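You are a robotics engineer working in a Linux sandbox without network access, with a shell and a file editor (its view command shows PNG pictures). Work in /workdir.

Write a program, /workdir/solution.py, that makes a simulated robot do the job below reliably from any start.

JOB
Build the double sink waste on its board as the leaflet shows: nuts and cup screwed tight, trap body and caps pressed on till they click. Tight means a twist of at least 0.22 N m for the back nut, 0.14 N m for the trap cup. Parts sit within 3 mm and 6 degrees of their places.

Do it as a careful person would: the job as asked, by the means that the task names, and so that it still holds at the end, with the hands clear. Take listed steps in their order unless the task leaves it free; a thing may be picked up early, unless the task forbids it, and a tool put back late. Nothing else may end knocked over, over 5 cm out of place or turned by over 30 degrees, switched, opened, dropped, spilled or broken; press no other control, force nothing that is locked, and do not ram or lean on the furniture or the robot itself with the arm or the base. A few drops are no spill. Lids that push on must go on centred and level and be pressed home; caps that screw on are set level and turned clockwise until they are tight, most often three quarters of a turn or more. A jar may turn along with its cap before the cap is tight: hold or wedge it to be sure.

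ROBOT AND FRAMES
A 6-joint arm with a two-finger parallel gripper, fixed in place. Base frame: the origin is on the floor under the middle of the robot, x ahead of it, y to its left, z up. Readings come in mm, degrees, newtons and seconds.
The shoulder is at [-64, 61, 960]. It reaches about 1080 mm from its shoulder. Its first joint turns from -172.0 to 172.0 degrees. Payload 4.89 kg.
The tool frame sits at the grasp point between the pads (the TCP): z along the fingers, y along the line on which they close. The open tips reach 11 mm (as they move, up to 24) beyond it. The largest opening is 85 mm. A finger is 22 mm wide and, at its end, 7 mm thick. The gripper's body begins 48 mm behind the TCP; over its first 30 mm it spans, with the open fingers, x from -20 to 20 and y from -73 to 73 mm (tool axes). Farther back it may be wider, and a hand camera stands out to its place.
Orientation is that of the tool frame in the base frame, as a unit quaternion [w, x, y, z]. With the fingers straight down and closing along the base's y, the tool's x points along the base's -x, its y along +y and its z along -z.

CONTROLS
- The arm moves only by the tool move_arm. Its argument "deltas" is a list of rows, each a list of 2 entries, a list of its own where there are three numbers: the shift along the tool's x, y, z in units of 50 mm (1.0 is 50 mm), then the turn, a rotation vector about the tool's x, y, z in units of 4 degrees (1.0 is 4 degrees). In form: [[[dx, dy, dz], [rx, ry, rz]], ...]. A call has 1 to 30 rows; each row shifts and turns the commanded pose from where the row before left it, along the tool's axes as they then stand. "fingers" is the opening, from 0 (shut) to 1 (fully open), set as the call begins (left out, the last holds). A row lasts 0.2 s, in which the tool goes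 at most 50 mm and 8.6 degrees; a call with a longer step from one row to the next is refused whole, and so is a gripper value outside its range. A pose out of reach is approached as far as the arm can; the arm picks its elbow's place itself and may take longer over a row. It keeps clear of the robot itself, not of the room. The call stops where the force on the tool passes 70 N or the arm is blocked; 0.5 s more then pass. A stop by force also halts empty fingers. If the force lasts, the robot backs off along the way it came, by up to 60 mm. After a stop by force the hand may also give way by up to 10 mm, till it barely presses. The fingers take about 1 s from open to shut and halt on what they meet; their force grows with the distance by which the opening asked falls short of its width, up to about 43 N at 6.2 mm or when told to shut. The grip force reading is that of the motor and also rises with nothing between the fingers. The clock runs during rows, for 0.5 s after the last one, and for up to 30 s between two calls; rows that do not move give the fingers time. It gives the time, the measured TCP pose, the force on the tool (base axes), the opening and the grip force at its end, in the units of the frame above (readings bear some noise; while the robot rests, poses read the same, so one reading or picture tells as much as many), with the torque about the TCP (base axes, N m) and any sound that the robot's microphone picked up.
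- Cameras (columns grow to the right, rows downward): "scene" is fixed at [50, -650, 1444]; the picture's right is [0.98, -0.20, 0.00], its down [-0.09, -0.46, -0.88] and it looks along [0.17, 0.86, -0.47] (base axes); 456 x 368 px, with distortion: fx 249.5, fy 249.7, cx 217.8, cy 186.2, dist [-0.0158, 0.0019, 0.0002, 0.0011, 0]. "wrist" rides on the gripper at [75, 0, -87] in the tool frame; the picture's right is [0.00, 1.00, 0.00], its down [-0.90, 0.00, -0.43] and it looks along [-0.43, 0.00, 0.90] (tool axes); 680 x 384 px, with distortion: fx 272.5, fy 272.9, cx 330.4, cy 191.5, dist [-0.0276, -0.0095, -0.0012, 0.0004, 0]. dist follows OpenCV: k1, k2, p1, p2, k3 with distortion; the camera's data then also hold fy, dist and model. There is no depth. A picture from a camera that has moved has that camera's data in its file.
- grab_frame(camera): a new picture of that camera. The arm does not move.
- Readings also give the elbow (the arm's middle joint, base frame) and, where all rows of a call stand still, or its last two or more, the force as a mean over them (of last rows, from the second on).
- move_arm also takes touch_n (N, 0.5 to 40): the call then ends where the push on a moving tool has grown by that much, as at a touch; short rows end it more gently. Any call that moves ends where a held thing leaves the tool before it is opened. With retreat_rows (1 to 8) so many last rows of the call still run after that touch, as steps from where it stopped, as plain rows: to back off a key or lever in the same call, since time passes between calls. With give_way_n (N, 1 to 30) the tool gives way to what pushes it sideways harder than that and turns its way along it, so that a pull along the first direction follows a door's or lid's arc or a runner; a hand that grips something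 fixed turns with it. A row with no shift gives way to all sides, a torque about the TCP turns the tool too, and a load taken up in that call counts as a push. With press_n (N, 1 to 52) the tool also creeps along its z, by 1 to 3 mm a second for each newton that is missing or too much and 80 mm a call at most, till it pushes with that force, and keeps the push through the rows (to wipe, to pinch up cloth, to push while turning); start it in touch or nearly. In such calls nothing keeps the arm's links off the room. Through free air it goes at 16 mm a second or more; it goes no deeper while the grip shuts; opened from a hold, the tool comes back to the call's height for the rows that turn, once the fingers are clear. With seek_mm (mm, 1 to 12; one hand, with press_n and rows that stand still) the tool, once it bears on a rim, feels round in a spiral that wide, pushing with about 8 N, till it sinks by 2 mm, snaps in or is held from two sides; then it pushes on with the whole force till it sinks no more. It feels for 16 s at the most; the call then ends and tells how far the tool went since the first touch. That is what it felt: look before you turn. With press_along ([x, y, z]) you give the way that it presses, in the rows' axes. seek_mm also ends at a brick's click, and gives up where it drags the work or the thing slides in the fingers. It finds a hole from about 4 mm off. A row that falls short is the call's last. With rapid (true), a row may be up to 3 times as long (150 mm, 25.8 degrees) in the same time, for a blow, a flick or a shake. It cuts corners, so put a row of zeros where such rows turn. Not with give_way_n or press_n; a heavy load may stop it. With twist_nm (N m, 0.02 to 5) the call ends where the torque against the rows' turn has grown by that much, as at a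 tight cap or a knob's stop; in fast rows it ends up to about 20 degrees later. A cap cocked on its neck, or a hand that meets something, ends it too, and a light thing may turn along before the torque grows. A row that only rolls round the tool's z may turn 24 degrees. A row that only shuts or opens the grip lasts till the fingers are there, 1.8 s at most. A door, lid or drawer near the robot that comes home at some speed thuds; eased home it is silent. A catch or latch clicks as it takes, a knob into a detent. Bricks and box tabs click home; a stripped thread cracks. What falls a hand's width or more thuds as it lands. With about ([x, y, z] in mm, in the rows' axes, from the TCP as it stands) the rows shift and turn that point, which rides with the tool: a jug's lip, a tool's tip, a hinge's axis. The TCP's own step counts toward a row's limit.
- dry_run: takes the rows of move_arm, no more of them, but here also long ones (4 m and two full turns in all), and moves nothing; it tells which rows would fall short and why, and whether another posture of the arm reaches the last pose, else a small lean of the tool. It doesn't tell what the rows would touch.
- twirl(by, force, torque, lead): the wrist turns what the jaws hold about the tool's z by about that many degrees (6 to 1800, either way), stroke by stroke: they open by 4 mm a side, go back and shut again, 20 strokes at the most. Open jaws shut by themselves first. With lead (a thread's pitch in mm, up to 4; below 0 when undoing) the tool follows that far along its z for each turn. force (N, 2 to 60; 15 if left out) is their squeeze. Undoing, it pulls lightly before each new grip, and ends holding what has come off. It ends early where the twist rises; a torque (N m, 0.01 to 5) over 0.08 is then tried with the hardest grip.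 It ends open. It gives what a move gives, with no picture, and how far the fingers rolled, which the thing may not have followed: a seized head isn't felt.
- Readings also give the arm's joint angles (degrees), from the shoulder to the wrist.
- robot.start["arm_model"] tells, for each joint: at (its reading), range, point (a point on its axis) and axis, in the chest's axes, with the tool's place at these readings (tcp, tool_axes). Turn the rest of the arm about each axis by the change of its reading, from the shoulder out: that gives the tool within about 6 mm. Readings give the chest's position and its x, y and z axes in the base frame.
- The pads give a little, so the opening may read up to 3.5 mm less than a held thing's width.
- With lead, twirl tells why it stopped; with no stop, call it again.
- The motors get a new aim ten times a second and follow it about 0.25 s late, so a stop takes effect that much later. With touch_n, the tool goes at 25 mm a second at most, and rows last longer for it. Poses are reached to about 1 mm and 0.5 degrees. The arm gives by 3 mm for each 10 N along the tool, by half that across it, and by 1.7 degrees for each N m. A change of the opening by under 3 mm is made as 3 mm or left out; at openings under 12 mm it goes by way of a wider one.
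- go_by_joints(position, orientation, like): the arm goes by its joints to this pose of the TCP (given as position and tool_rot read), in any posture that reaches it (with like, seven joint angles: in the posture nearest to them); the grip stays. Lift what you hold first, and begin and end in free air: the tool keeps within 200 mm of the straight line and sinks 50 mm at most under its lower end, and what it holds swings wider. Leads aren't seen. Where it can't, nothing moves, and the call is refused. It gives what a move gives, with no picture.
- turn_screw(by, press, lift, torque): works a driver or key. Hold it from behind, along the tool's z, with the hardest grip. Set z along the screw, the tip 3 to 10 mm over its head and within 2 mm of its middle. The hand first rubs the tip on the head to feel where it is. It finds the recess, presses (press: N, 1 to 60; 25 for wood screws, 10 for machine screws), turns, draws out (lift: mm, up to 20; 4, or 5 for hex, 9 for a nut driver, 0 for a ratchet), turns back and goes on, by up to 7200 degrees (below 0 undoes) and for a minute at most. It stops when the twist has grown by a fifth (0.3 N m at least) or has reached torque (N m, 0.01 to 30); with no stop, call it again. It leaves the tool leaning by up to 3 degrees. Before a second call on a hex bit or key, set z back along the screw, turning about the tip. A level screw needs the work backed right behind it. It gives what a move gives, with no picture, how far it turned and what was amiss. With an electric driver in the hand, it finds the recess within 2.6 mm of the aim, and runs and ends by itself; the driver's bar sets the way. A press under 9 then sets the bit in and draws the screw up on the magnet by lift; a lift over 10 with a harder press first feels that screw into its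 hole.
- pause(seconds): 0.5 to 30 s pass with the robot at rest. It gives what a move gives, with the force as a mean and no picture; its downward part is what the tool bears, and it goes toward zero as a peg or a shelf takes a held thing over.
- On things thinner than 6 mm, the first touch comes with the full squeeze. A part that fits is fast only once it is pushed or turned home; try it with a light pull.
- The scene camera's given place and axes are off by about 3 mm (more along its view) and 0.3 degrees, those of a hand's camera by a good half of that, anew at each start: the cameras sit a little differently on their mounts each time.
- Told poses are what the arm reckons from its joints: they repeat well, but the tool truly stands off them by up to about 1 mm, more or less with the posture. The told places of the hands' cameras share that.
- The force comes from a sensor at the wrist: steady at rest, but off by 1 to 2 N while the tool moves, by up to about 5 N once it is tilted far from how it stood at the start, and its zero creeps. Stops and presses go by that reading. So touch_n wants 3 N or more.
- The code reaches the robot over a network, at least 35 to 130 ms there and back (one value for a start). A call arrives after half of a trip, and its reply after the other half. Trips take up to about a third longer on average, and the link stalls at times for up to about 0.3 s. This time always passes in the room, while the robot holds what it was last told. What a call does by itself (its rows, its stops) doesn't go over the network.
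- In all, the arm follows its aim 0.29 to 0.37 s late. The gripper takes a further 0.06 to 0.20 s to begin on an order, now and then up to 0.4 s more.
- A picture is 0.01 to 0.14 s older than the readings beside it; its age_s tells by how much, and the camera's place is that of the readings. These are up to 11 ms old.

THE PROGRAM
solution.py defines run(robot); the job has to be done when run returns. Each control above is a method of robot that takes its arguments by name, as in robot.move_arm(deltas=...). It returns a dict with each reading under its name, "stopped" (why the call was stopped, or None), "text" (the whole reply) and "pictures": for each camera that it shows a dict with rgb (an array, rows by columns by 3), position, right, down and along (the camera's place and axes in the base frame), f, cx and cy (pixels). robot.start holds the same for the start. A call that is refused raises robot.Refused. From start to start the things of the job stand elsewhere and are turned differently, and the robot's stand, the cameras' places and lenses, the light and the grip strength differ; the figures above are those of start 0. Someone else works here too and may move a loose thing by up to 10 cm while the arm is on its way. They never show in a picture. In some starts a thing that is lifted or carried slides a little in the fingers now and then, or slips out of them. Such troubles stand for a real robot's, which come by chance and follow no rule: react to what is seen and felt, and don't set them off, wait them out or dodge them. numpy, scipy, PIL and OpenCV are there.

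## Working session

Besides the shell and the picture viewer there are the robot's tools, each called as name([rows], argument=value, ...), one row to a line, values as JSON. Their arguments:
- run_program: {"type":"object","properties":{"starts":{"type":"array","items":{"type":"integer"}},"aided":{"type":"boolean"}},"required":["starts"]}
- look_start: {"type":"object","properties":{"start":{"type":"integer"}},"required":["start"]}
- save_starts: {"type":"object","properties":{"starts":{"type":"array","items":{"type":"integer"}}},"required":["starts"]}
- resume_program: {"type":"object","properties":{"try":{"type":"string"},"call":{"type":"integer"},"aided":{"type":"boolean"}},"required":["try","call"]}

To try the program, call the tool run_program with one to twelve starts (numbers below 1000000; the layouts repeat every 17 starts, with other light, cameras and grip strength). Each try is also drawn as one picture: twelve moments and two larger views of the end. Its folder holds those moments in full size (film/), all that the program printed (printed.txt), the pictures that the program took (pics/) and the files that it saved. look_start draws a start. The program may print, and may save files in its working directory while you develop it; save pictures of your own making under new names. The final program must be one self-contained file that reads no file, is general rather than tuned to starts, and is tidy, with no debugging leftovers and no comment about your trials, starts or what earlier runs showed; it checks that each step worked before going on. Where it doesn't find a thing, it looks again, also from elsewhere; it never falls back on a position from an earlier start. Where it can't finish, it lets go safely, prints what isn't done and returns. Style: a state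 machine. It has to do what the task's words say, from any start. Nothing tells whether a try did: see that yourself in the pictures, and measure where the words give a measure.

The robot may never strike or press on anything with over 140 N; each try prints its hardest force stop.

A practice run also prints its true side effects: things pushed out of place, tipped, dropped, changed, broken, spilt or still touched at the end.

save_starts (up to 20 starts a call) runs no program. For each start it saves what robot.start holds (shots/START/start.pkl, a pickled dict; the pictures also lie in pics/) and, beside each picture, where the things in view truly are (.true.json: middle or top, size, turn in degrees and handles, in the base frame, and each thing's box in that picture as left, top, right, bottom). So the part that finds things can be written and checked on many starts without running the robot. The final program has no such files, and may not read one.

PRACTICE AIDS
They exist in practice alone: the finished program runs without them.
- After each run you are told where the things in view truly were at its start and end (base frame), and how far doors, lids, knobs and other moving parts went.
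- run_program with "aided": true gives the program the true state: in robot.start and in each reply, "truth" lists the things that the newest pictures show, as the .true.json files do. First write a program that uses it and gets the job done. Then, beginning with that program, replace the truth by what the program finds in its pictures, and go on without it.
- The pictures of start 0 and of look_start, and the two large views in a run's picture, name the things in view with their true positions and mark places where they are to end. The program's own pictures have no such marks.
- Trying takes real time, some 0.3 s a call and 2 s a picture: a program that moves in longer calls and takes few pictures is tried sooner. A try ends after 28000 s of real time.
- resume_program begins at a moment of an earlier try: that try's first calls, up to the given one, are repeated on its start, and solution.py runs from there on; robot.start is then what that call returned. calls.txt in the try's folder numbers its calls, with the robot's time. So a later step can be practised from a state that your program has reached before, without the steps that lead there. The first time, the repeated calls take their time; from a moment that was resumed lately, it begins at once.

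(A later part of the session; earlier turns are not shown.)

```bash
cd /workdir; cat src/c_parts.py
```

```text
# ---------------------------------------------------------------- the parts

@dataclass(frozen=True)
class Rod:
    """A cylinder in a part's frame, whose origin is under the part's axis. With no length it is a ball."""
    start: tuple
    end: tuple
    radius: float
    bore: float = 0.0

    def holds(self, points):
        """Which of these points lie in the rod's material."""
        span, offset = np.subtract(self.end, self.start), points - self.start
        along = offset @ unit(span)
        radius = np.linalg.norm(offset - along[..., None] * unit(span), axis=-1)
        return (radius <= self.radius) & (radius >= self.bore) & (along >= 0) & (along <= np.linalg.norm(span))

    def pierced(self, eye, points):
        """Which sight lines from the eye through these points pass through the rod."""
        start, span, rays = np.array(self.start), np.subtract(self.end, self.start), points - eye
        if not span.any():
            return np.linalg.norm(np.cross(start - eye, unit(rays)), axis=1) < self.radius - 0.05
        axis = unit(span)
        ends = np.sort(np.outer([(start - eye) @ axis, (start + span - eye) @ axis], 1 / (rays @ axis + 1e-9)), 0)
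        offset, across = np.cross(eye - start, axis), np.cross(rays, axis)
        nearest = np.clip(-(across @ offset) / ((across ** 2).sum(1) + 1e-9), *ends)
        return np.linalg.norm(offset + nearest[:, None] * across, axis=1) < self.radius - 0.05

    def outline(self, eye, spacing):
        """Rows of point, tangent and outward direction along the outline that the eye sees."""
        start, end = np.array(self.start, float), np.array(self.end, float)
        ball = self.start == self.end
        axis = unit(eye - start if ball else end - start)
        second = unit(np.cross(axis, (1, 0, 0) if ball else eye - start))
        first = np.cross(second, axis)
        distance, rows = (eye - start) @ first, []
        for radius, way in ((self.radius, 1), (self.bore, -1)):
            angles = np.linspace(0, 2 * np.pi, int(2 * np.pi * radius / spacing), endpoint=False)[:, None]
            radial = np.cos(angles) * first + np.sin(angles) * second
            if ball:
                sine = radius / np.linalg.norm(eye - start)
                rim = start + radius * (sine * axis + np.sqrt(max(0, 1 - sine ** 2)) * radial)
                return np.stack([rim, np.cross(axis, radial), radial], 1)
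            wall_seen = way * (distance * np.cos(angles[:, 0]) - radius) > 0
            for centre, face in ((start, -axis), (end, axis)):
                edge = radial[wall_seen != ((eye - centre) @ face > 0)]
                rows.append(np.stack([centre + radius * edge, np.cross(axis, edge), way * edge], 1))
        if distance > self.radius:
            line = np.linspace(start, end, int(np.linalg.norm(end - start) / spacing) + 2)[1:-1]
            for angle in np.arccos(self.radius / distance) * np.array([-1, 1]):
                radial = np.cos(angle) * first + np.sin(angle) * second
                rows.append(np.stack(np.broadcast_arrays(line + self.radius * radial, axis, radial), 1))
        return np.concatenate(rows)


def post(radius, low, high, x=0.0, **options):
    return Rod((x, 0, low), (x, 0, high), radius, **options)


@dataclass(frozen=True)
class Kind:
    """A kind of part. It is gripped where it is width across, with the fingertips at grip_level."""
    name: str
    count: int
    colour: str
    rods: tuple
    height: float
    radius: float
    width: float
    grip_level: float
    period: float = 0.0         # the turn after which it is the same again; 0 if it is round
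    blind: bool = False         # shut at its top and open at its foot
    top: tuple = ()             # colour and rods of its top, where that shows better than the whole
    falls: tuple = ((90, 0),)   # tilt and spin of the other ways in which it comes to rest


def pipe_half(side):
    elbow = [post(20.3, z, z, side * x) for x, z in ((95, 46), (102.5, 44), (108, 38.5), (110, 31))]
    return (post(25.3, 2, 23.3, side * 110), post(8.9, 60, 84.5, side * 68), *elbow)


GASKET = Kind("gasket", 2, "black", (post(29.8, 0, 7.7, bore=23.5),), 8, 29, 7.5, 2.0, falls=())
NUT = Kind("back nut", 2, "white", (post(29.5, 2, 14.7, bore=23.3),), 15, 29, 57.5, 4.0)
SEAL = Kind("seal ring", 2, "blue", (post(26, 0, 7.9, bore=20.1),), 8, 26, 51, 2.0, falls=())
CAP = Kind("blanking cap", 2, "white", (post(13.5, 0.5, 17.2),), 18, 13.5, 27, 4.0,
           blind=True, top=("grey", (post(13.5, 16.9, 17.2),)))
TUBE = Kind("dip tube", 1, "white", (post(14.2, 0, 46),), 46, 14, 28, 32.0,
            top=("hollow", (post(14.2, 45.8, 46.1, bore=11),)))
CUP = Kind("trap cup", 1, "white", (post(29.1, 1.5, 45.5), post(25.5, 45.5, 49)), 49, 29, 58.3, 25.0, blind=True)
BODY = Kind("trap body", 1, "white",
            (post(28.9, 24, 56.5), post(26, 1.3, 24), post(25.1, 56.5, 68.3), Rod((20, 0, 41.5), (57.3, 0, 41.5), 15)),
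            68, 29, 49.5, 59.0, period=360, falls=((90, -14), (90, 194), (180, 0)))
PIPE = Kind("twin pipe", 1, "white",
            (Rod((-95, 0, 46), (95, 0, 46), 20.3), post(19.2, 60, 91), *pipe_half(-1), *pipe_half(1)),
            92, 25, 39, 75.0, period=180, falls=((95, 0),))
KINDS = (PIPE, BODY, CUP, GASKET, SEAL, NUT, CAP, TUBE)
WASTE = Kind("waste", 2, "white", (post(42, 18, 22), post(23, 22, 47), post(19.5, 47, 75)), 75, 42, 39, 60.0)
BOARD_LENGTH, BOARD_DEPTH, BOARD_HEIGHT = 330.0, 104.0, 18.0


@dataclass(eq=False)
class Part:
    """A part at its place: its frame is tipped by a rotation, turned by yaw and set at foot."""
    kind: Kind
    foot: np.ndarray
    yaw: float = 0.0
    tipped: np.ndarray = field(default_factory=lambda: np.eye(3))

    @property
    def axes(self):
        return rotation(self.yaw * UP) @ self.tipped

    @property
    def tilt(self):
        return np.degrees(np.arccos(np.clip(self.tipped[2, 2], -1, 1)))

    @property
    def upright(self):
        return self.tilt < 2

    @property
    def centre(self):
        return self.to_base(self.kind.height / 2 * UP)

    @property
    def looks(self):
        """The colour and the rods by which it is known in a picture."""
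        return self.kind.top if self.upright and self.kind.top else (self.kind.colour, self.kind.rods)

    def to_base(self, points):
        return self.foot + np.asarray(points, float) @ self.axes.T

    def from_base(self, points):
        return (points - self.foot) @ self.axes

    def moved(self, shift=0.0, turn=0.0, tip=(0, 0, 0)):
        """The part shifted, and turned and tipped about its centre."""
        part = Part(self.kind, self.foot, self.yaw + turn, rotation(tip) @ self.tipped)
        part.foot = self.foot + self.centre - part.centre + shift
        return part

    def turned_over(self):
        return self.moved(tip=180 * self.tipped[:, 0])

    def resting_on(self, level):
        return self.moved((level - self.bottom) * UP)

    def _spines(self):
        """For each rod: its ends, the higher one first, how far it bulges above and below them, and its radius."""
        for rod in self.kind.rods:
            ends = self.to_base([rod.start, rod.end])
            slope = unit(ends[1] - ends[0])[2]
            yield ends[::-1] if slope > 0 else ends, rod.radius * np.sqrt(max(0, 1 - slope ** 2)), rod.radius

    @property
    def bottom(self):
        return self.foot[2] if self.upright else min(ends[1, 2] - bulge for ends, bulge, _ in self._spines())

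    @property
    def summit(self):
        return self.foot[2] + self.kind.height if self.upright else self.pillars()[:, 2].max()

    def pillars(self):
        """Upright cylinders (x, y, top, radius) that cover the part."""
        return np.array([(*(point + bulge * UP), radius) for ends, bulge, radius in self._spines()
                         for point in np.linspace(*ends, int(1.9 + apart(*ends) / 15))])


@dataclass
class Sighting:
    """A part as fitted, with the numbers of its outline's points that lie on an edge and that are in view."""
    part: Part
    hit: int
    seen: int

    @property
    def share(self):
        return self.hit / max(self.seen, 20)


def outline(rods, eye, spacing=4.0):
    """The outline of several rods together."""
    pieces = []
    for rod in rods:
        rows = rod.outline(eye, spacing)
        for other in rods:
            if other is not rod:
                rows = rows[~other.pierced(eye, rows[:, 0])]
        pieces.append(rows)
    return np.concatenate(pieces)


def ramp(values, low, high):
    return np.clip((values - low) / (high - low), 0, 1)


class Palette:
    """Turns pictures into images in which parts of one colour stand out, whatever the light."""
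    CONTRAST = {"white": 0.14, "hollow": 0.1, "grey": 0.1, "blue": 0.15, "black": 0.12}

    def __init__(self, view, board_points):
        colours = view.rgb[view.clear > 0]
        self.table = np.median(colours[colours[:, 2] > 1.1 * colours[:, 0]], 0).astype(np.float32)
        wood = sample(view.rgb, view.project(board_points)) / self.table
        self.wood = float(np.percentile(self._warmth(wood[:, 0], wood[:, 2]), 70))

    @staticmethod
    def _warmth(red, blue):
        return (red - blue) / (red + blue + 0.3)

    def image(self, view, name):
        """A colour's name gives its contrast image; with ' area', the likelihood of such a part at each pixel."""
        if not view.images:
            red, green, blue = np.moveaxis(view.rgb / self.table, 2, 0)
            warmth, light = self._warmth(red, blue) / self.wood, (green + blue) / 2
            white = np.minimum(warmth, 1.9 * (1 - warmth))
            black = ramp(-light, -0.55, -0.3)
            pale = np.maximum(ramp(white, 0.1, 0.28), ramp(-light, -0.35, -0.25))
            view.images.update({"white": white, "white area": pale,
                                "hollow": red - blue, "hollow area": np.maximum(pale, ramp(-light, -0.75, -0.5)),
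                                "grey": red - blue, "grey area": pale,
                                "blue": blue - red, "blue area": ramp(blue - red, 0.15, 0.45),
                                "black": -light, "black area": black,
                                "not table": ramp(warmth, 0.15, 0.3)})
        return view.images[name]

    def on_plan(self, views, name, grid):
        """For each point of the grid, the least value that the image has there in any view; -1 if unseen."""
        least = np.full(grid.shape[:2], 2, np.float32)
        for view in views:
            pixels = view.project(grid)
            least = np.where(view.sees(pixels), np.minimum(least, sample(self.image(view, name), pixels)), least)
        return np.where(least > 1.5, -1, least)


def fit_outline(guess, views, palette, searches, plan=15, height=0, turn=15, tilt=0):
    """The part moved onto its outline, with the numbers of outline points that lie on an edge and that are in view.

    plan, height, turn and tilt tell how far it may stray from the guess.
    """
    kind = guess.kind
    colour, rods = (kind.colour, kind.rods) if tilt else guess.looks

    def placed(values):
        return guess.moved(values[:3], values[3], (values[4], values[5], 0))

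    def contours(values):
        listed = []
        for view in views:
            def trace(values, view=view, rows=outline(rods, placed(values).from_base(view.eye))):
                part = placed(values)
                turned = rows @ part.axes.T
                pixels, normals = trace_points(view, turned[:, 0] + part.foot, turned[:, 1], turned[:, 2])
                return pixels + values[6] * normals, normals
            if view.sees(trace(values)[0]).sum() > 5:
                listed.append((view, palette.image(view, colour), palette.CONTRAST[colour], trace))
        return listed

    turn = turn if kind.period or not guess.upright else 0
    values, hit, seen = fit_edges(contours, np.zeros(7), (plan, plan, height, turn, tilt, tilt, 0.25), searches)
    return Sighting(placed(values), hit, seen)


def best_of(sightings):
    return max(sightings, key=lambda sighting: 2 * sighting.hit - sighting.seen)


def fit_part(guess, views, palette, **spread):
    """Fits a part's place to the views; a standing trap body's outlet is sought all round."""
    sighting = fit_outline(guess, views, palette, (8, 5, 3, 2), **spread)
    if guess.kind is BODY and guess.upright:
        best = best_of(fit_outline(sighting.part.moved(turn=turn), views, palette, (7, 3), plan=0, turn=8)
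                       for turn in range(-180, 180, 12))
        sighting = fit_outline(best.part, views, palette, (8, 5, 3, 2), **spread)
    return sighting


def match(plan, inside, outside):
    """How much better the plan is filled under inside than under outside, with the pattern at each place."""
    def mean(image, kernel):
        return cv2.filter2D(image, -1, kernel.astype(np.float32) / kernel.sum(), borderType=cv2.BORDER_CONSTANT)
    return mean(np.maximum(plan, 0), inside) - mean(np.where(plan < 0, 0.3, plan).astype(np.float32), outside)


def guess_places(model, views, palette, half_width, count, least=0.12):
    """The model, shifted and turned to those places round it where the views hint at such a part."""
    kind, (colour, rods), cell = model.kind, model.looks, 2.5
    level = model.to_base(np.add(rods[0].start, rods[0].end) / 2)[2]
    grid = plan_grid(model.centre, half_width, cell, level)
    plan = palette.on_plan(views, colour + " area", grid)
    extent = max(apart(pillar, model.centre) + pillar[3] for pillar in model.pillars()) + 10
    patch = plan_grid(model.centre, cell * np.ceil(extent / cell), cell, level)
    turns, scores = np.arange(0, (kind.period or 1) if model.upright else 360, 5 if kind is PIPE else 15), []
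    for turn in turns:
        inside = np.any([rod.holds(model.moved(turn=turn).from_base(patch)) for rod in rods], 0)
        if kind is TUBE or not model.upright:
            inside = ndimage.binary_fill_holes(inside)
        margin = cell * ndimage.distance_transform_edt(~inside)
        scores.append(match(plan, inside, (margin > 3) & (margin < 9)))
    best = np.argmax(scores, 0)
    return [model.moved(at_height(grid[index] - model.centre, 0), turns[best[index]])
            for index in peaks(np.max(scores, 0) - least, 9, count)]


def resting_models(kind, middle):
    """The part in each of the ways in which it may have come to rest at middle, on the table or on the board."""
    parts = [Part(kind, middle, 0.0, rotation((tilt, 0, 0)) @ rotation(spin * UP)) for tilt, spin in ((0, 0), *kind.falls)]
    return [part.moved(middle - part.centre).resting_on(middle[2] + level) for part in parts for level in (0, BOARD_HEIGHT)]


def overlap(part, other):
    """How deep two parts' plans reach into each other; below zero, the room between them."""
    mine, theirs = part.pillars(), other.pillars()
    distance = np.linalg.norm(mine[:, None, :2] - theirs[:, :2], axis=-1)
    return (mine[:, None, 3] + theirs[:, 3] - distance).max()


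def find_parts(models, views, palette, half_width, is_open):
    """Sightings of separate parts like these models on open places round them, best first."""
    sightings, found = [], []
    for model in models:
        guesses = [guess for guess in guess_places(model, views, palette, half_width, 150) if is_open(guess)]
        for guess in guesses[:model.kind.count + 6]:
            near = sorted((view for view in views if view.sees(view.project(guess.centre[None]))[0]),
                          key=lambda view: np.linalg.norm(view.eye - guess.foot))[:4]
            sightings.append(fit_outline(guess, near, palette, (6, 4, 2, 2)))
    for sighting in sorted(sightings, key=lambda sighting: -sighting.share):
        if sighting.share >= 0.3 and all(overlap(sighting.part, other.part) < 8 for other in found):
            found.append(sighting)
    return found


def hollowness(part, views):
    """How much darker than its rim the middle of the part's top looks; None if no view faces it."""
    kind, ring, shades = part.kind, heading(np.arange(0, 360, 15.0)), []
    for view in views:
        rim, middle = (view.project(part.to_base(kind.height * UP + radius * ring))
                       for radius in (kind.radius - 2.2, 0.4 * kind.radius))
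        if unit(part.from_base(view.eye) - kind.height * UP)[2] > 0.3 and view.sees(middle).all():
            shades.append(np.log(np.median(sample(view.rgb, rim)) / np.median(sample(view.rgb, middle))))
    return np.median(shades) if shades else None


def fit_any_way(kind, views, palette, middle):
    """The part near middle, which may stand, lie or lean in any way; None if there is none."""
    def free_fit(guess):
        return fit_outline(guess, views, palette, (12, 8, 5, 3, 2, 2), height=10, tilt=20)

    guesses = [guess for model in resting_models(kind, middle) for guess in guess_places(model, views, palette, 90, 1, 0)]
    if not guesses:
        return None
    best = best_of(free_fit(guess) for guess in guesses)
    part = best.part
    if best.share < 0.5:
        return None
    if kind.blind:
        top, foot = (hollowness(end, views) for end in (part, part.turned_over()))
        if (0.2 if top is None else top) > (0.2 if foot is None else foot):
            part = free_fit(part.turned_over()).part
    elif not kind.period and part.tilt > 90:
        part = part.turned_over()
    if part.tilt < 6:
        part = Part(kind, part.centre - kind.height / 2 * UP, bearing(part.axes[:, 0]))
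    for level in (middle[2], middle[2] + BOARD_HEIGHT):
        if abs(part.bottom - level) < 3.5:
            part = part.resting_on(level)
    return part


def find_leaflet(views, palette, middle, back):
    """Upright cylinders that cover the leaflet, which leans back behind the board; none if it is not seen."""
    cell, half_width = 4.0, 210.0
    grid = plan_grid(middle + 200 * heading(back), 400, cell, middle[2] + 5)
    plan = palette.on_plan(views, "not table", grid)
    best_score, best = 0.35, None
    for yaw in back + np.arange(-15, 16, 1.5):
        depth, width = np.moveaxis(plan_grid((0, 0), 252, cell, 0) @ rotation(yaw * UP), 2, 0)[:2]
        inside = (depth > 0) & (depth < 40) & (abs(width) < half_width)
        before = (depth > -14) & (depth < -2) & (abs(width) < half_width)
        beside = (depth > 0) & (depth < 40) & (abs(abs(width) - half_width - 15) < 13)
        score = (match(plan, inside, before) + match(plan, inside, beside)) / 2
        score[(grid - middle) @ heading(back) < 90] = 0
        if score.max() > best_score:
            best_score, best = score.max(), (grid[np.unravel_index(score.argmax(), score.shape)], yaw)
    if best is None:
        return np.zeros((0, 4))
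    foot, yaw = best
    return np.array([(*(foot + (depth + 8) * heading(yaw) + width * heading(yaw + 90) + (1.96 * depth + 12) * UP), 10)
                     for depth in np.linspace(0, 128, 12) for width in np.linspace(-203, 203, 30)])


def find_table_edge(views, palette, middle):
    """The outline of the table's top on the plan, as far as it is seen."""
    grid = plan_grid(middle, 640, 8, middle[2])
    plan = palette.on_plan(views, "not table", grid)
    bare = (plan >= 0) & (plan < 0.1) & (palette.on_plan(views, "black area", grid) < 0.1)
    labels, _ = ndimage.label(ndimage.binary_opening(bare, np.ones((3, 3))))
    largest = np.bincount(labels[labels > 0]).argmax()
    return cv2.convexHull(grid[labels == largest][:, :2].astype(np.float32))
```

```bash
cd /workdir; cat src/d_plan.py
```

```text
# ---------------------------------------------------------------- planning

PAD_HALF_WIDTH = 11.0
GASKET_WALL = 25.0
ROOM_ROUND_PART = 13.5
UPSIDE_DOWN = 140.0


@dataclass(frozen=True)
class Fit:
    """How a kind of part goes on. Levels are those of its foot above the table."""
    kind: Kind
    sides: tuple        # its seats, along the board from the middle
    home: float         # level when it is home
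    rest: float         # level at which it first comes to rest
    entry: float        # level at which it passes the top of what it goes on
    feel_gap: float     # opening at which the fingertips land on its top
    push: float = 0.0
    clicks: bool = False
    torque: float = 0.0


LEAFLET = (Fit(GASKET, (-110, 110), 22, 73.5, 75, 50),
           Fit(NUT, (-110, 110), 30, 36.5, 75, 50, torque=0.5),
           Fit(SEAL, (-110, 110), 47, 47, 75, 43, push=12),
           Fit(PIPE, (0,), 55, 55, 75, 28, push=20),
           Fit(CAP, (-68, 68), 126, 127, 140, 13, push=22, clicks=True),
           Fit(BODY, (0,), 126, 127.3, 147, 39, push=32, clicks=True),
           Fit(TUBE, (0,), 174, 174, 194, 18, push=15),
           Fit(CUP, (0,), 182, 189, 220, 20, torque=0.33))


@dataclass(eq=False)
class Grip:
    """A part, and the tool's pose at which the fingers hold it there."""
    part: Part
    pose: Pose

    def pose_for(self, foot, turn=0.0):
        """The tool's pose that brings the part to this foot, turned by so much."""
        turned = rotation(turn * UP)
        return Pose(foot + turned @ (self.pose.at - self.part.foot), self.pose.yaw + turn, turned @ self.pose.lean)

    def part_at(self, pose):
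        turned, yaw = pose.axes @ self.pose.axes.T, self.part.yaw + pose.yaw - self.pose.yaw
        return Part(self.part.kind, pose.at + turned @ (self.part.foot - self.pose.at), yaw,
                    rotation(-yaw * UP) @ turned @ self.part.axes)

    def swung(self, angle, level):
        """This grip after a swing of the hand about its closing line, with the part resting on this level."""
        pose = Pose(self.pose.at, self.pose.yaw, self.pose.lean + lean_toward(self.pose.yaw + 180, angle))
        part = self.part_at(pose)
        return Grip(part.resting_on(level), pose.moved((level - part.bottom) * UP))


def grip_pose(part, yaw, lean=0.0):
    """The pose that grips the part by its upper end. With a lean above zero the camera is on top."""
    kind, axis = part.kind, part.axes[:, 2]
    pose = Pose(np.zeros(3), yaw, lean_toward(yaw + 180, lean))
    fingers = pose.axes[:, 2]
    cos, sin = -axis @ fingers, np.linalg.norm(np.cross(axis, fingers))
    depth = kind.height - kind.grip_level - PAD_HALF_WIDTH * sin
    beyond = min(12 * sin, 6, kind.radius - 2.5 - PAD_HALF_WIDTH * abs(cos))
    tips = part.to_base((kind.height - depth if part.tilt < UPSIDE_DOWN else depth) * UP) + beyond * unit(fingers + cos * axis)
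    aside = GASKET_WALL if kind is GASKET else 0
    return pose.placed(tips - tip_reach(kind.width) * fingers + aside * heading(yaw + 90))


def hover(pose, part):
    """The pose from which the fingers go down round a part."""
    return pose.raised_to(part.summit + 22 + tip_reach(part.kind.width))


def clearance(balls, pillars):
    beside = np.linalg.norm(balls[:, None, :2] - pillars[:, :2], axis=-1) - pillars[:, 3]
    above = balls[:, None, 2] - pillars[:, 2]
    distance = np.where((beside > 0) & (above > 0), np.hypot(beside, above), np.maximum(beside, above))
    return (distance - balls[:, None, 3]).min()


class Scene:
    """What is known to stand on the table, and the moves that keep clear of it."""

    def __init__(self, linkage, tops):
        self.linkage = linkage
        self.table = tops[0][2] - WASTE_HEIGHT
        self.middle = at_height(tops.mean(0), self.table)
        outward = linkage.azimuth(self.middle)
        self.back = outward + wrap(2 * (bearing(tops[1] - tops[0]) + 90 - outward)) / 2
        self.wastes = [Part(WASTE, at_height(top, self.table)) for top in tops]
        self.built, self.loose = list(self.wastes), []
        self.board = np.array([(*self.point(depth * (BOARD_DEPTH / 2 - radius), side * (BOARD_LENGTH / 2 - radius),
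                                            BOARD_HEIGHT), radius + 1)
                               for radius, depths, sides in ((20, 5, 20), (4, 2, 41), (4, 13, 2))
                               for depth in np.linspace(-1, 1, depths) for side in np.linspace(-1, 1, sides)])
        self.leaflet = self.blocked = np.zeros((0, 4))
        self.edge, self.walls = None, (self.back, self.back + 90)
        self.failed_yaws = []

    def point(self, depth=0.0, side=0.0, level=0.0):
        return self.middle + depth * heading(self.back) + side * heading(self.back + 90) + level * UP

    def seat(self, fit, side):
        return Part(fit.kind, self.point(0, side, fit.home), self.back + (90 if fit.kind is PIPE else 0))

    def parts(self, but=None):
        return [part for part in self.built + self.loose if part is not but]

    def missing(self, kind):
        return kind.count - sum(part.kind is kind for part in self.parts())

    def pillars(self, but=None):
        return np.vstack([self.board, self.leaflet] + [part.pillars() for part in self.parts(but)])

    def mark_blocked(self, part):
        """Notes that something unknown stands under this part."""
        self.blocked = np.vstack([self.blocked, part.pillars() * (1, 1, 0, 1) + (0, 0, part.bottom, 20)])

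    def room_to_edge(self, point):
        return cv2.pointPolygonTest(self.edge, (float(point[0]), float(point[1])), True)

    def room_to_wall(self, balls, way):
        """Room between the balls and the wall that may stand at the table's edge in this direction."""
        return (self.edge[:, 0] @ heading(way)[:2]).max() - (balls[:, :3] @ heading(way) + balls[:, 3]).max()

    def is_open(self, part):
        """Whether a part could rest so: on the table or on something known, within nothing, and not too far off."""
        centre = part.centre
        if self.room_to_edge(centre) < -10 or apart(centre, self.linkage.hub) > 1120 or part.bottom < self.table - 5:
            return False
        pillars, plan = self.pillars(), part.pillars() * (1, 1, 0, 1) + (0, 0, part.bottom, 0)
        touched = (np.linalg.norm(plan[:, None, :2] - pillars[:, :2], axis=-1) < plan[:, None, 3] + pillars[:, 3]).any(0)
        return (part.bottom < pillars[touched, 2].max(initial=self.table) + 5
                and clearance(np.array([(*centre, 2)]), pillars) > 0)

    def off_the_walls(self, pose):
        """The pose, drawn in till it is within reach and the hand is free to turn."""
        for way in self.walls:
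            balls = np.vstack([self.linkage.balls(pose, FULL_GAP), (*pose.at, 110)])
            pose = pose.moved(min(0, self.room_to_wall(balls, way) - 10) * heading(way))
        return self.linkage.within_reach(pose)

    def above_all(self, pose):
        """The pose, drawn in and raised till the open hand is clear of everything."""
        pillars = self.pillars()
        while clearance(self.linkage.balls(self.off_the_walls(pose), FULL_GAP), pillars) < 15:
            pose = pose.moved(10 * UP)
        return self.off_the_walls(pose)

    def in_the_way(self, part):
        """Whether a loose part stands where the hand has yet to work round a waste."""
        if sum(built.kind is SEAL for built in self.built) == SEAL.count:
            return False
        nuts = [Part(NUT, waste.foot + 30 * UP) for waste in self.wastes]
        hands = [self.linkage.balls(grip_pose(nut, yaw), 72) for nut in nuts for yaw in range(0, 360, 20)]
        return clearance(np.vstack(hands), part.pillars()) < 5

    def yaws_at(self, point, spacing=10):
        return self.linkage.swing(point) + np.arange(-160, 161, spacing)

    def standing_grips(self, part, lean):
        """Yaw, lean and swing of the grips on a standing part that have this lean."""
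        if lean:
            outward = self.linkage.azimuth(part.foot)
            return [(outward + way * 180 + skew, lean, 0) for way in (-1, 1) for skew in range(-50, 51, 5)]
        if part.kind is PIPE:
            return [(part.yaw + 90 + half_turn, 0, 0) for half_turn in range(-540, 541, 180)]
        return [(yaw, 0, 0) for yaw in self.yaws_at(part.foot)]

    def righting_grips(self, part, goal):
        """Yaw, lean and swing of the grips with which a toppled part can be swung to this tilt."""
        axis, grips = part.axes[:, 2], []
        if part.tilt < UPSIDE_DOWN:
            yaws = bearing(axis) + np.arange(-540, 541, 180)
        elif part.kind.period:
            yaws = bearing(part.axes[:, 0]) + np.arange(-450, 451, 180)
        else:
            yaws = self.yaws_at(part.foot, 20)
        for yaw in yaws:
            tilt = np.degrees(np.arctan2(axis @ heading(yaw), axis[2]))
            for swing in {wrap(goal - tilt), wrap(-goal - tilt)}:
                grips += [(yaw, lean, swing) for lean in range(-60, 61, 5)
                          if abs(lean + swing) <= 60 and (part.tilt >= UPSIDE_DOWN or abs(tilt - lean) <= 100)]
        return grips

    def can_work_at(self, pose, kind, margin=6.0):
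        """Whether the arm gets to this pose at ease, clear of the table and the walls."""
        if not self.linkage.can_reach(pose, margin) or pose.axes[:, 2] @ heading(self.linkage.azimuth(pose.at)) < -0.5:
            return False
        balls = self.linkage.balls(pose, kind.width + ROOM_ROUND_PART)
        return self.room_to_table(pose) > 5 and all(self.room_to_wall(balls, way) > 0 for way in self.walls)

    def room_to_table(self, pose):
        """Room under the hand and the wrist, leaving out the fingertips."""
        balls = self.linkage.balls(pose, 0)
        return (balls[:, 2] - balls[:, 3])[balls[:, 3] > 5].min() - self.table

    def plan_grip(self, part, seat=None, leans=(0,)):
        """Yaw, lean and swing of a grip with room round the hand, from which the seat can be reached; or None."""
        kind, pillars = part.kind, self.pillars(but=part)
        outward = self.linkage.azimuth(part.foot)
        if part.upright:
            choices = (self.standing_grips(part, lean) for lean in leans)
        else:
            choices = (self.righting_grips(part, goal) for goal in (0, 90))
        for grips in choices:
            options = []
            for yaw, lean, swing in grips:
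                grip = Grip(part, grip_pose(part, yaw, lean))
                if not all(self.can_work_at(pose, kind, 2 if lean >= 45 else 6)
                           for pose in (grip.pose, hover(grip.pose, part))):
                    continue
                if seat and kind.period and not self.turns_to(grip, seat):
                    continue
                if swing and self.room_to_table(grip.swung(swing, self.table).pose) < 6:
                    continue
                room = clearance(self.linkage.balls(grip.pose, kind.width + ROOM_ROUND_PART), pillars)
                bother = abs(wrap(yaw - outward - 180 * (lean > 0))) / 40 + max(abs(lean), abs(lean + swing)) / 2
                bother += 20 * sum(abs(wrap(2 * (yaw - failed))) < 50 for failed in self.failed_yaws)
                if room > (8 if lean and part.upright else 1):
                    options.append((min(room, 25) - bother, yaw, lean, swing))
            if options:
                return max(options)[1:]
        return None

    def turns_to(self, grip, seat):
        """The turns of the hand with which it can bring the gripped part to its seat."""
        period = seat.kind.period or 20
        first = (seat.yaw - grip.part.yaw) % period if seat.kind.period else 0
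        return [turn for turn in first + np.arange(-360, 360, period)
                if self.linkage.can_reach(grip.pose_for(seat.foot + 50 * UP, turn))]

    def plan_turn(self, grip, seat):
        """The turn that leaves the hand enough room at the seat, with the least turning."""
        pillars = np.vstack([self.leaflet] + [part.pillars() for part in self.parts() if apart(part.foot, seat.foot) > 5])

        def merit(turn):
            balls = self.linkage.balls(grip.pose_for(seat.foot, turn), seat.kind.width + ROOM_ROUND_PART)
            return min(clearance(balls, pillars), 15) - abs(turn) / 100
        return max(self.turns_to(grip, seat), key=merit)

    def plan_spot(self, grip):
        """The tool's pose that puts the part on the nearest free place from which it is easy to take; or None."""
        part, kind, linkage = grip.part, grip.part.kind, self.linkage
        pillars = np.vstack([self.pillars(), self.blocked])
        points = plan_grid(self.middle, 480, 15, part.foot[2]).reshape(-1, 3)
        points = [foot for foot in points[np.argsort(np.linalg.norm(points - part.foot, axis=1))]
                  if self.room_to_edge(foot) > 60 and 450 < apart(foot, linkage.hub) < 880]
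        for room in (38, 25, 12):
            for foot in points:
                if clearance(np.array([(*at_height(foot, 0), kind.radius)]), pillars) < room:
                    continue
                for turn in sorted(range(-330, 331, 30), key=abs):
                    pose = grip.pose_for(foot, turn + linkage.swing(foot) - linkage.swing(part.foot))
                    spot = grip.part_at(pose)
                    plan = spot.pillars() * (1, 1, 0, 1)
                    if (clearance(plan, pillars) > room and min(map(self.room_to_edge, plan)) > 55
                            and self.can_work_at(pose, kind) and self.can_work_at(hover(pose, spot), kind)
                            and clearance(linkage.balls(pose, kind.width + ROOM_ROUND_PART), pillars) > 10
                            and not self.in_the_way(spot) and (spot.tilt < 45 or self.can_right(spot))):
                        return pose
        return None

    def can_right(self, part):
        plan = self.plan_grip(part)
        return plan is not None and abs(plan[2]) > 45

    def plan_route(self, start, goal, gap, grip=None):
        """Poses that lead up from start, across at a height that clears everything, and down to the goal."""
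        pillars = self.pillars()

        def needed_rise(pose):
            shapes = self.linkage.balls(pose, gap)
            shapes[:, 2] -= shapes[:, 3]
            if grip:
                load = grip.part_at(pose)
                shapes = np.vstack([shapes, load.pillars() * (1, 1, 0, 1) + (0, 0, load.bottom, 0)])
            near = np.linalg.norm(shapes[:, None, :2] - pillars[:, :2], axis=-1) < shapes[:, None, 3] + pillars[:, 3] + 14
            return np.max((pillars[:, 2] + 14 - shapes[:, None, 2])[near], initial=0)

        def route_through(stops):
            z = max(start.at[2], goal.at[2])
            while True:
                route = [self.off_the_walls(stop.raised_to(z)) for stop in stops]
                route = [self.linkage.within_reach(start.raised_to(z)), *route, self.linkage.within_reach(goal.raised_to(z))]
                rise = max(needed_rise(a.toward(b, share)) for a, b in zip(route, route[1:])
                           for share in np.linspace(0, 1, 2 + int(apart(a.at, b.at) / 20 + abs(a.yaw - b.yaw) / 15)))
                if rise < 1 or z > self.table + 400:
                    return route
                z += min(rise, 60)

        route = route_through([start, goal])
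        if route[0].at[2] > max(start.at[2], goal.at[2], self.table + 150) + 30:
            half_way = start.toward(goal, 0.5)
            detours = [route_through([start, half_way.moved(-distance * heading(self.back)), goal])
                       for distance in (100, 200)]
            route = min([route] + detours, key=lambda route: route[0].at[2] + 10 * len(route))
        return route + [goal]
```

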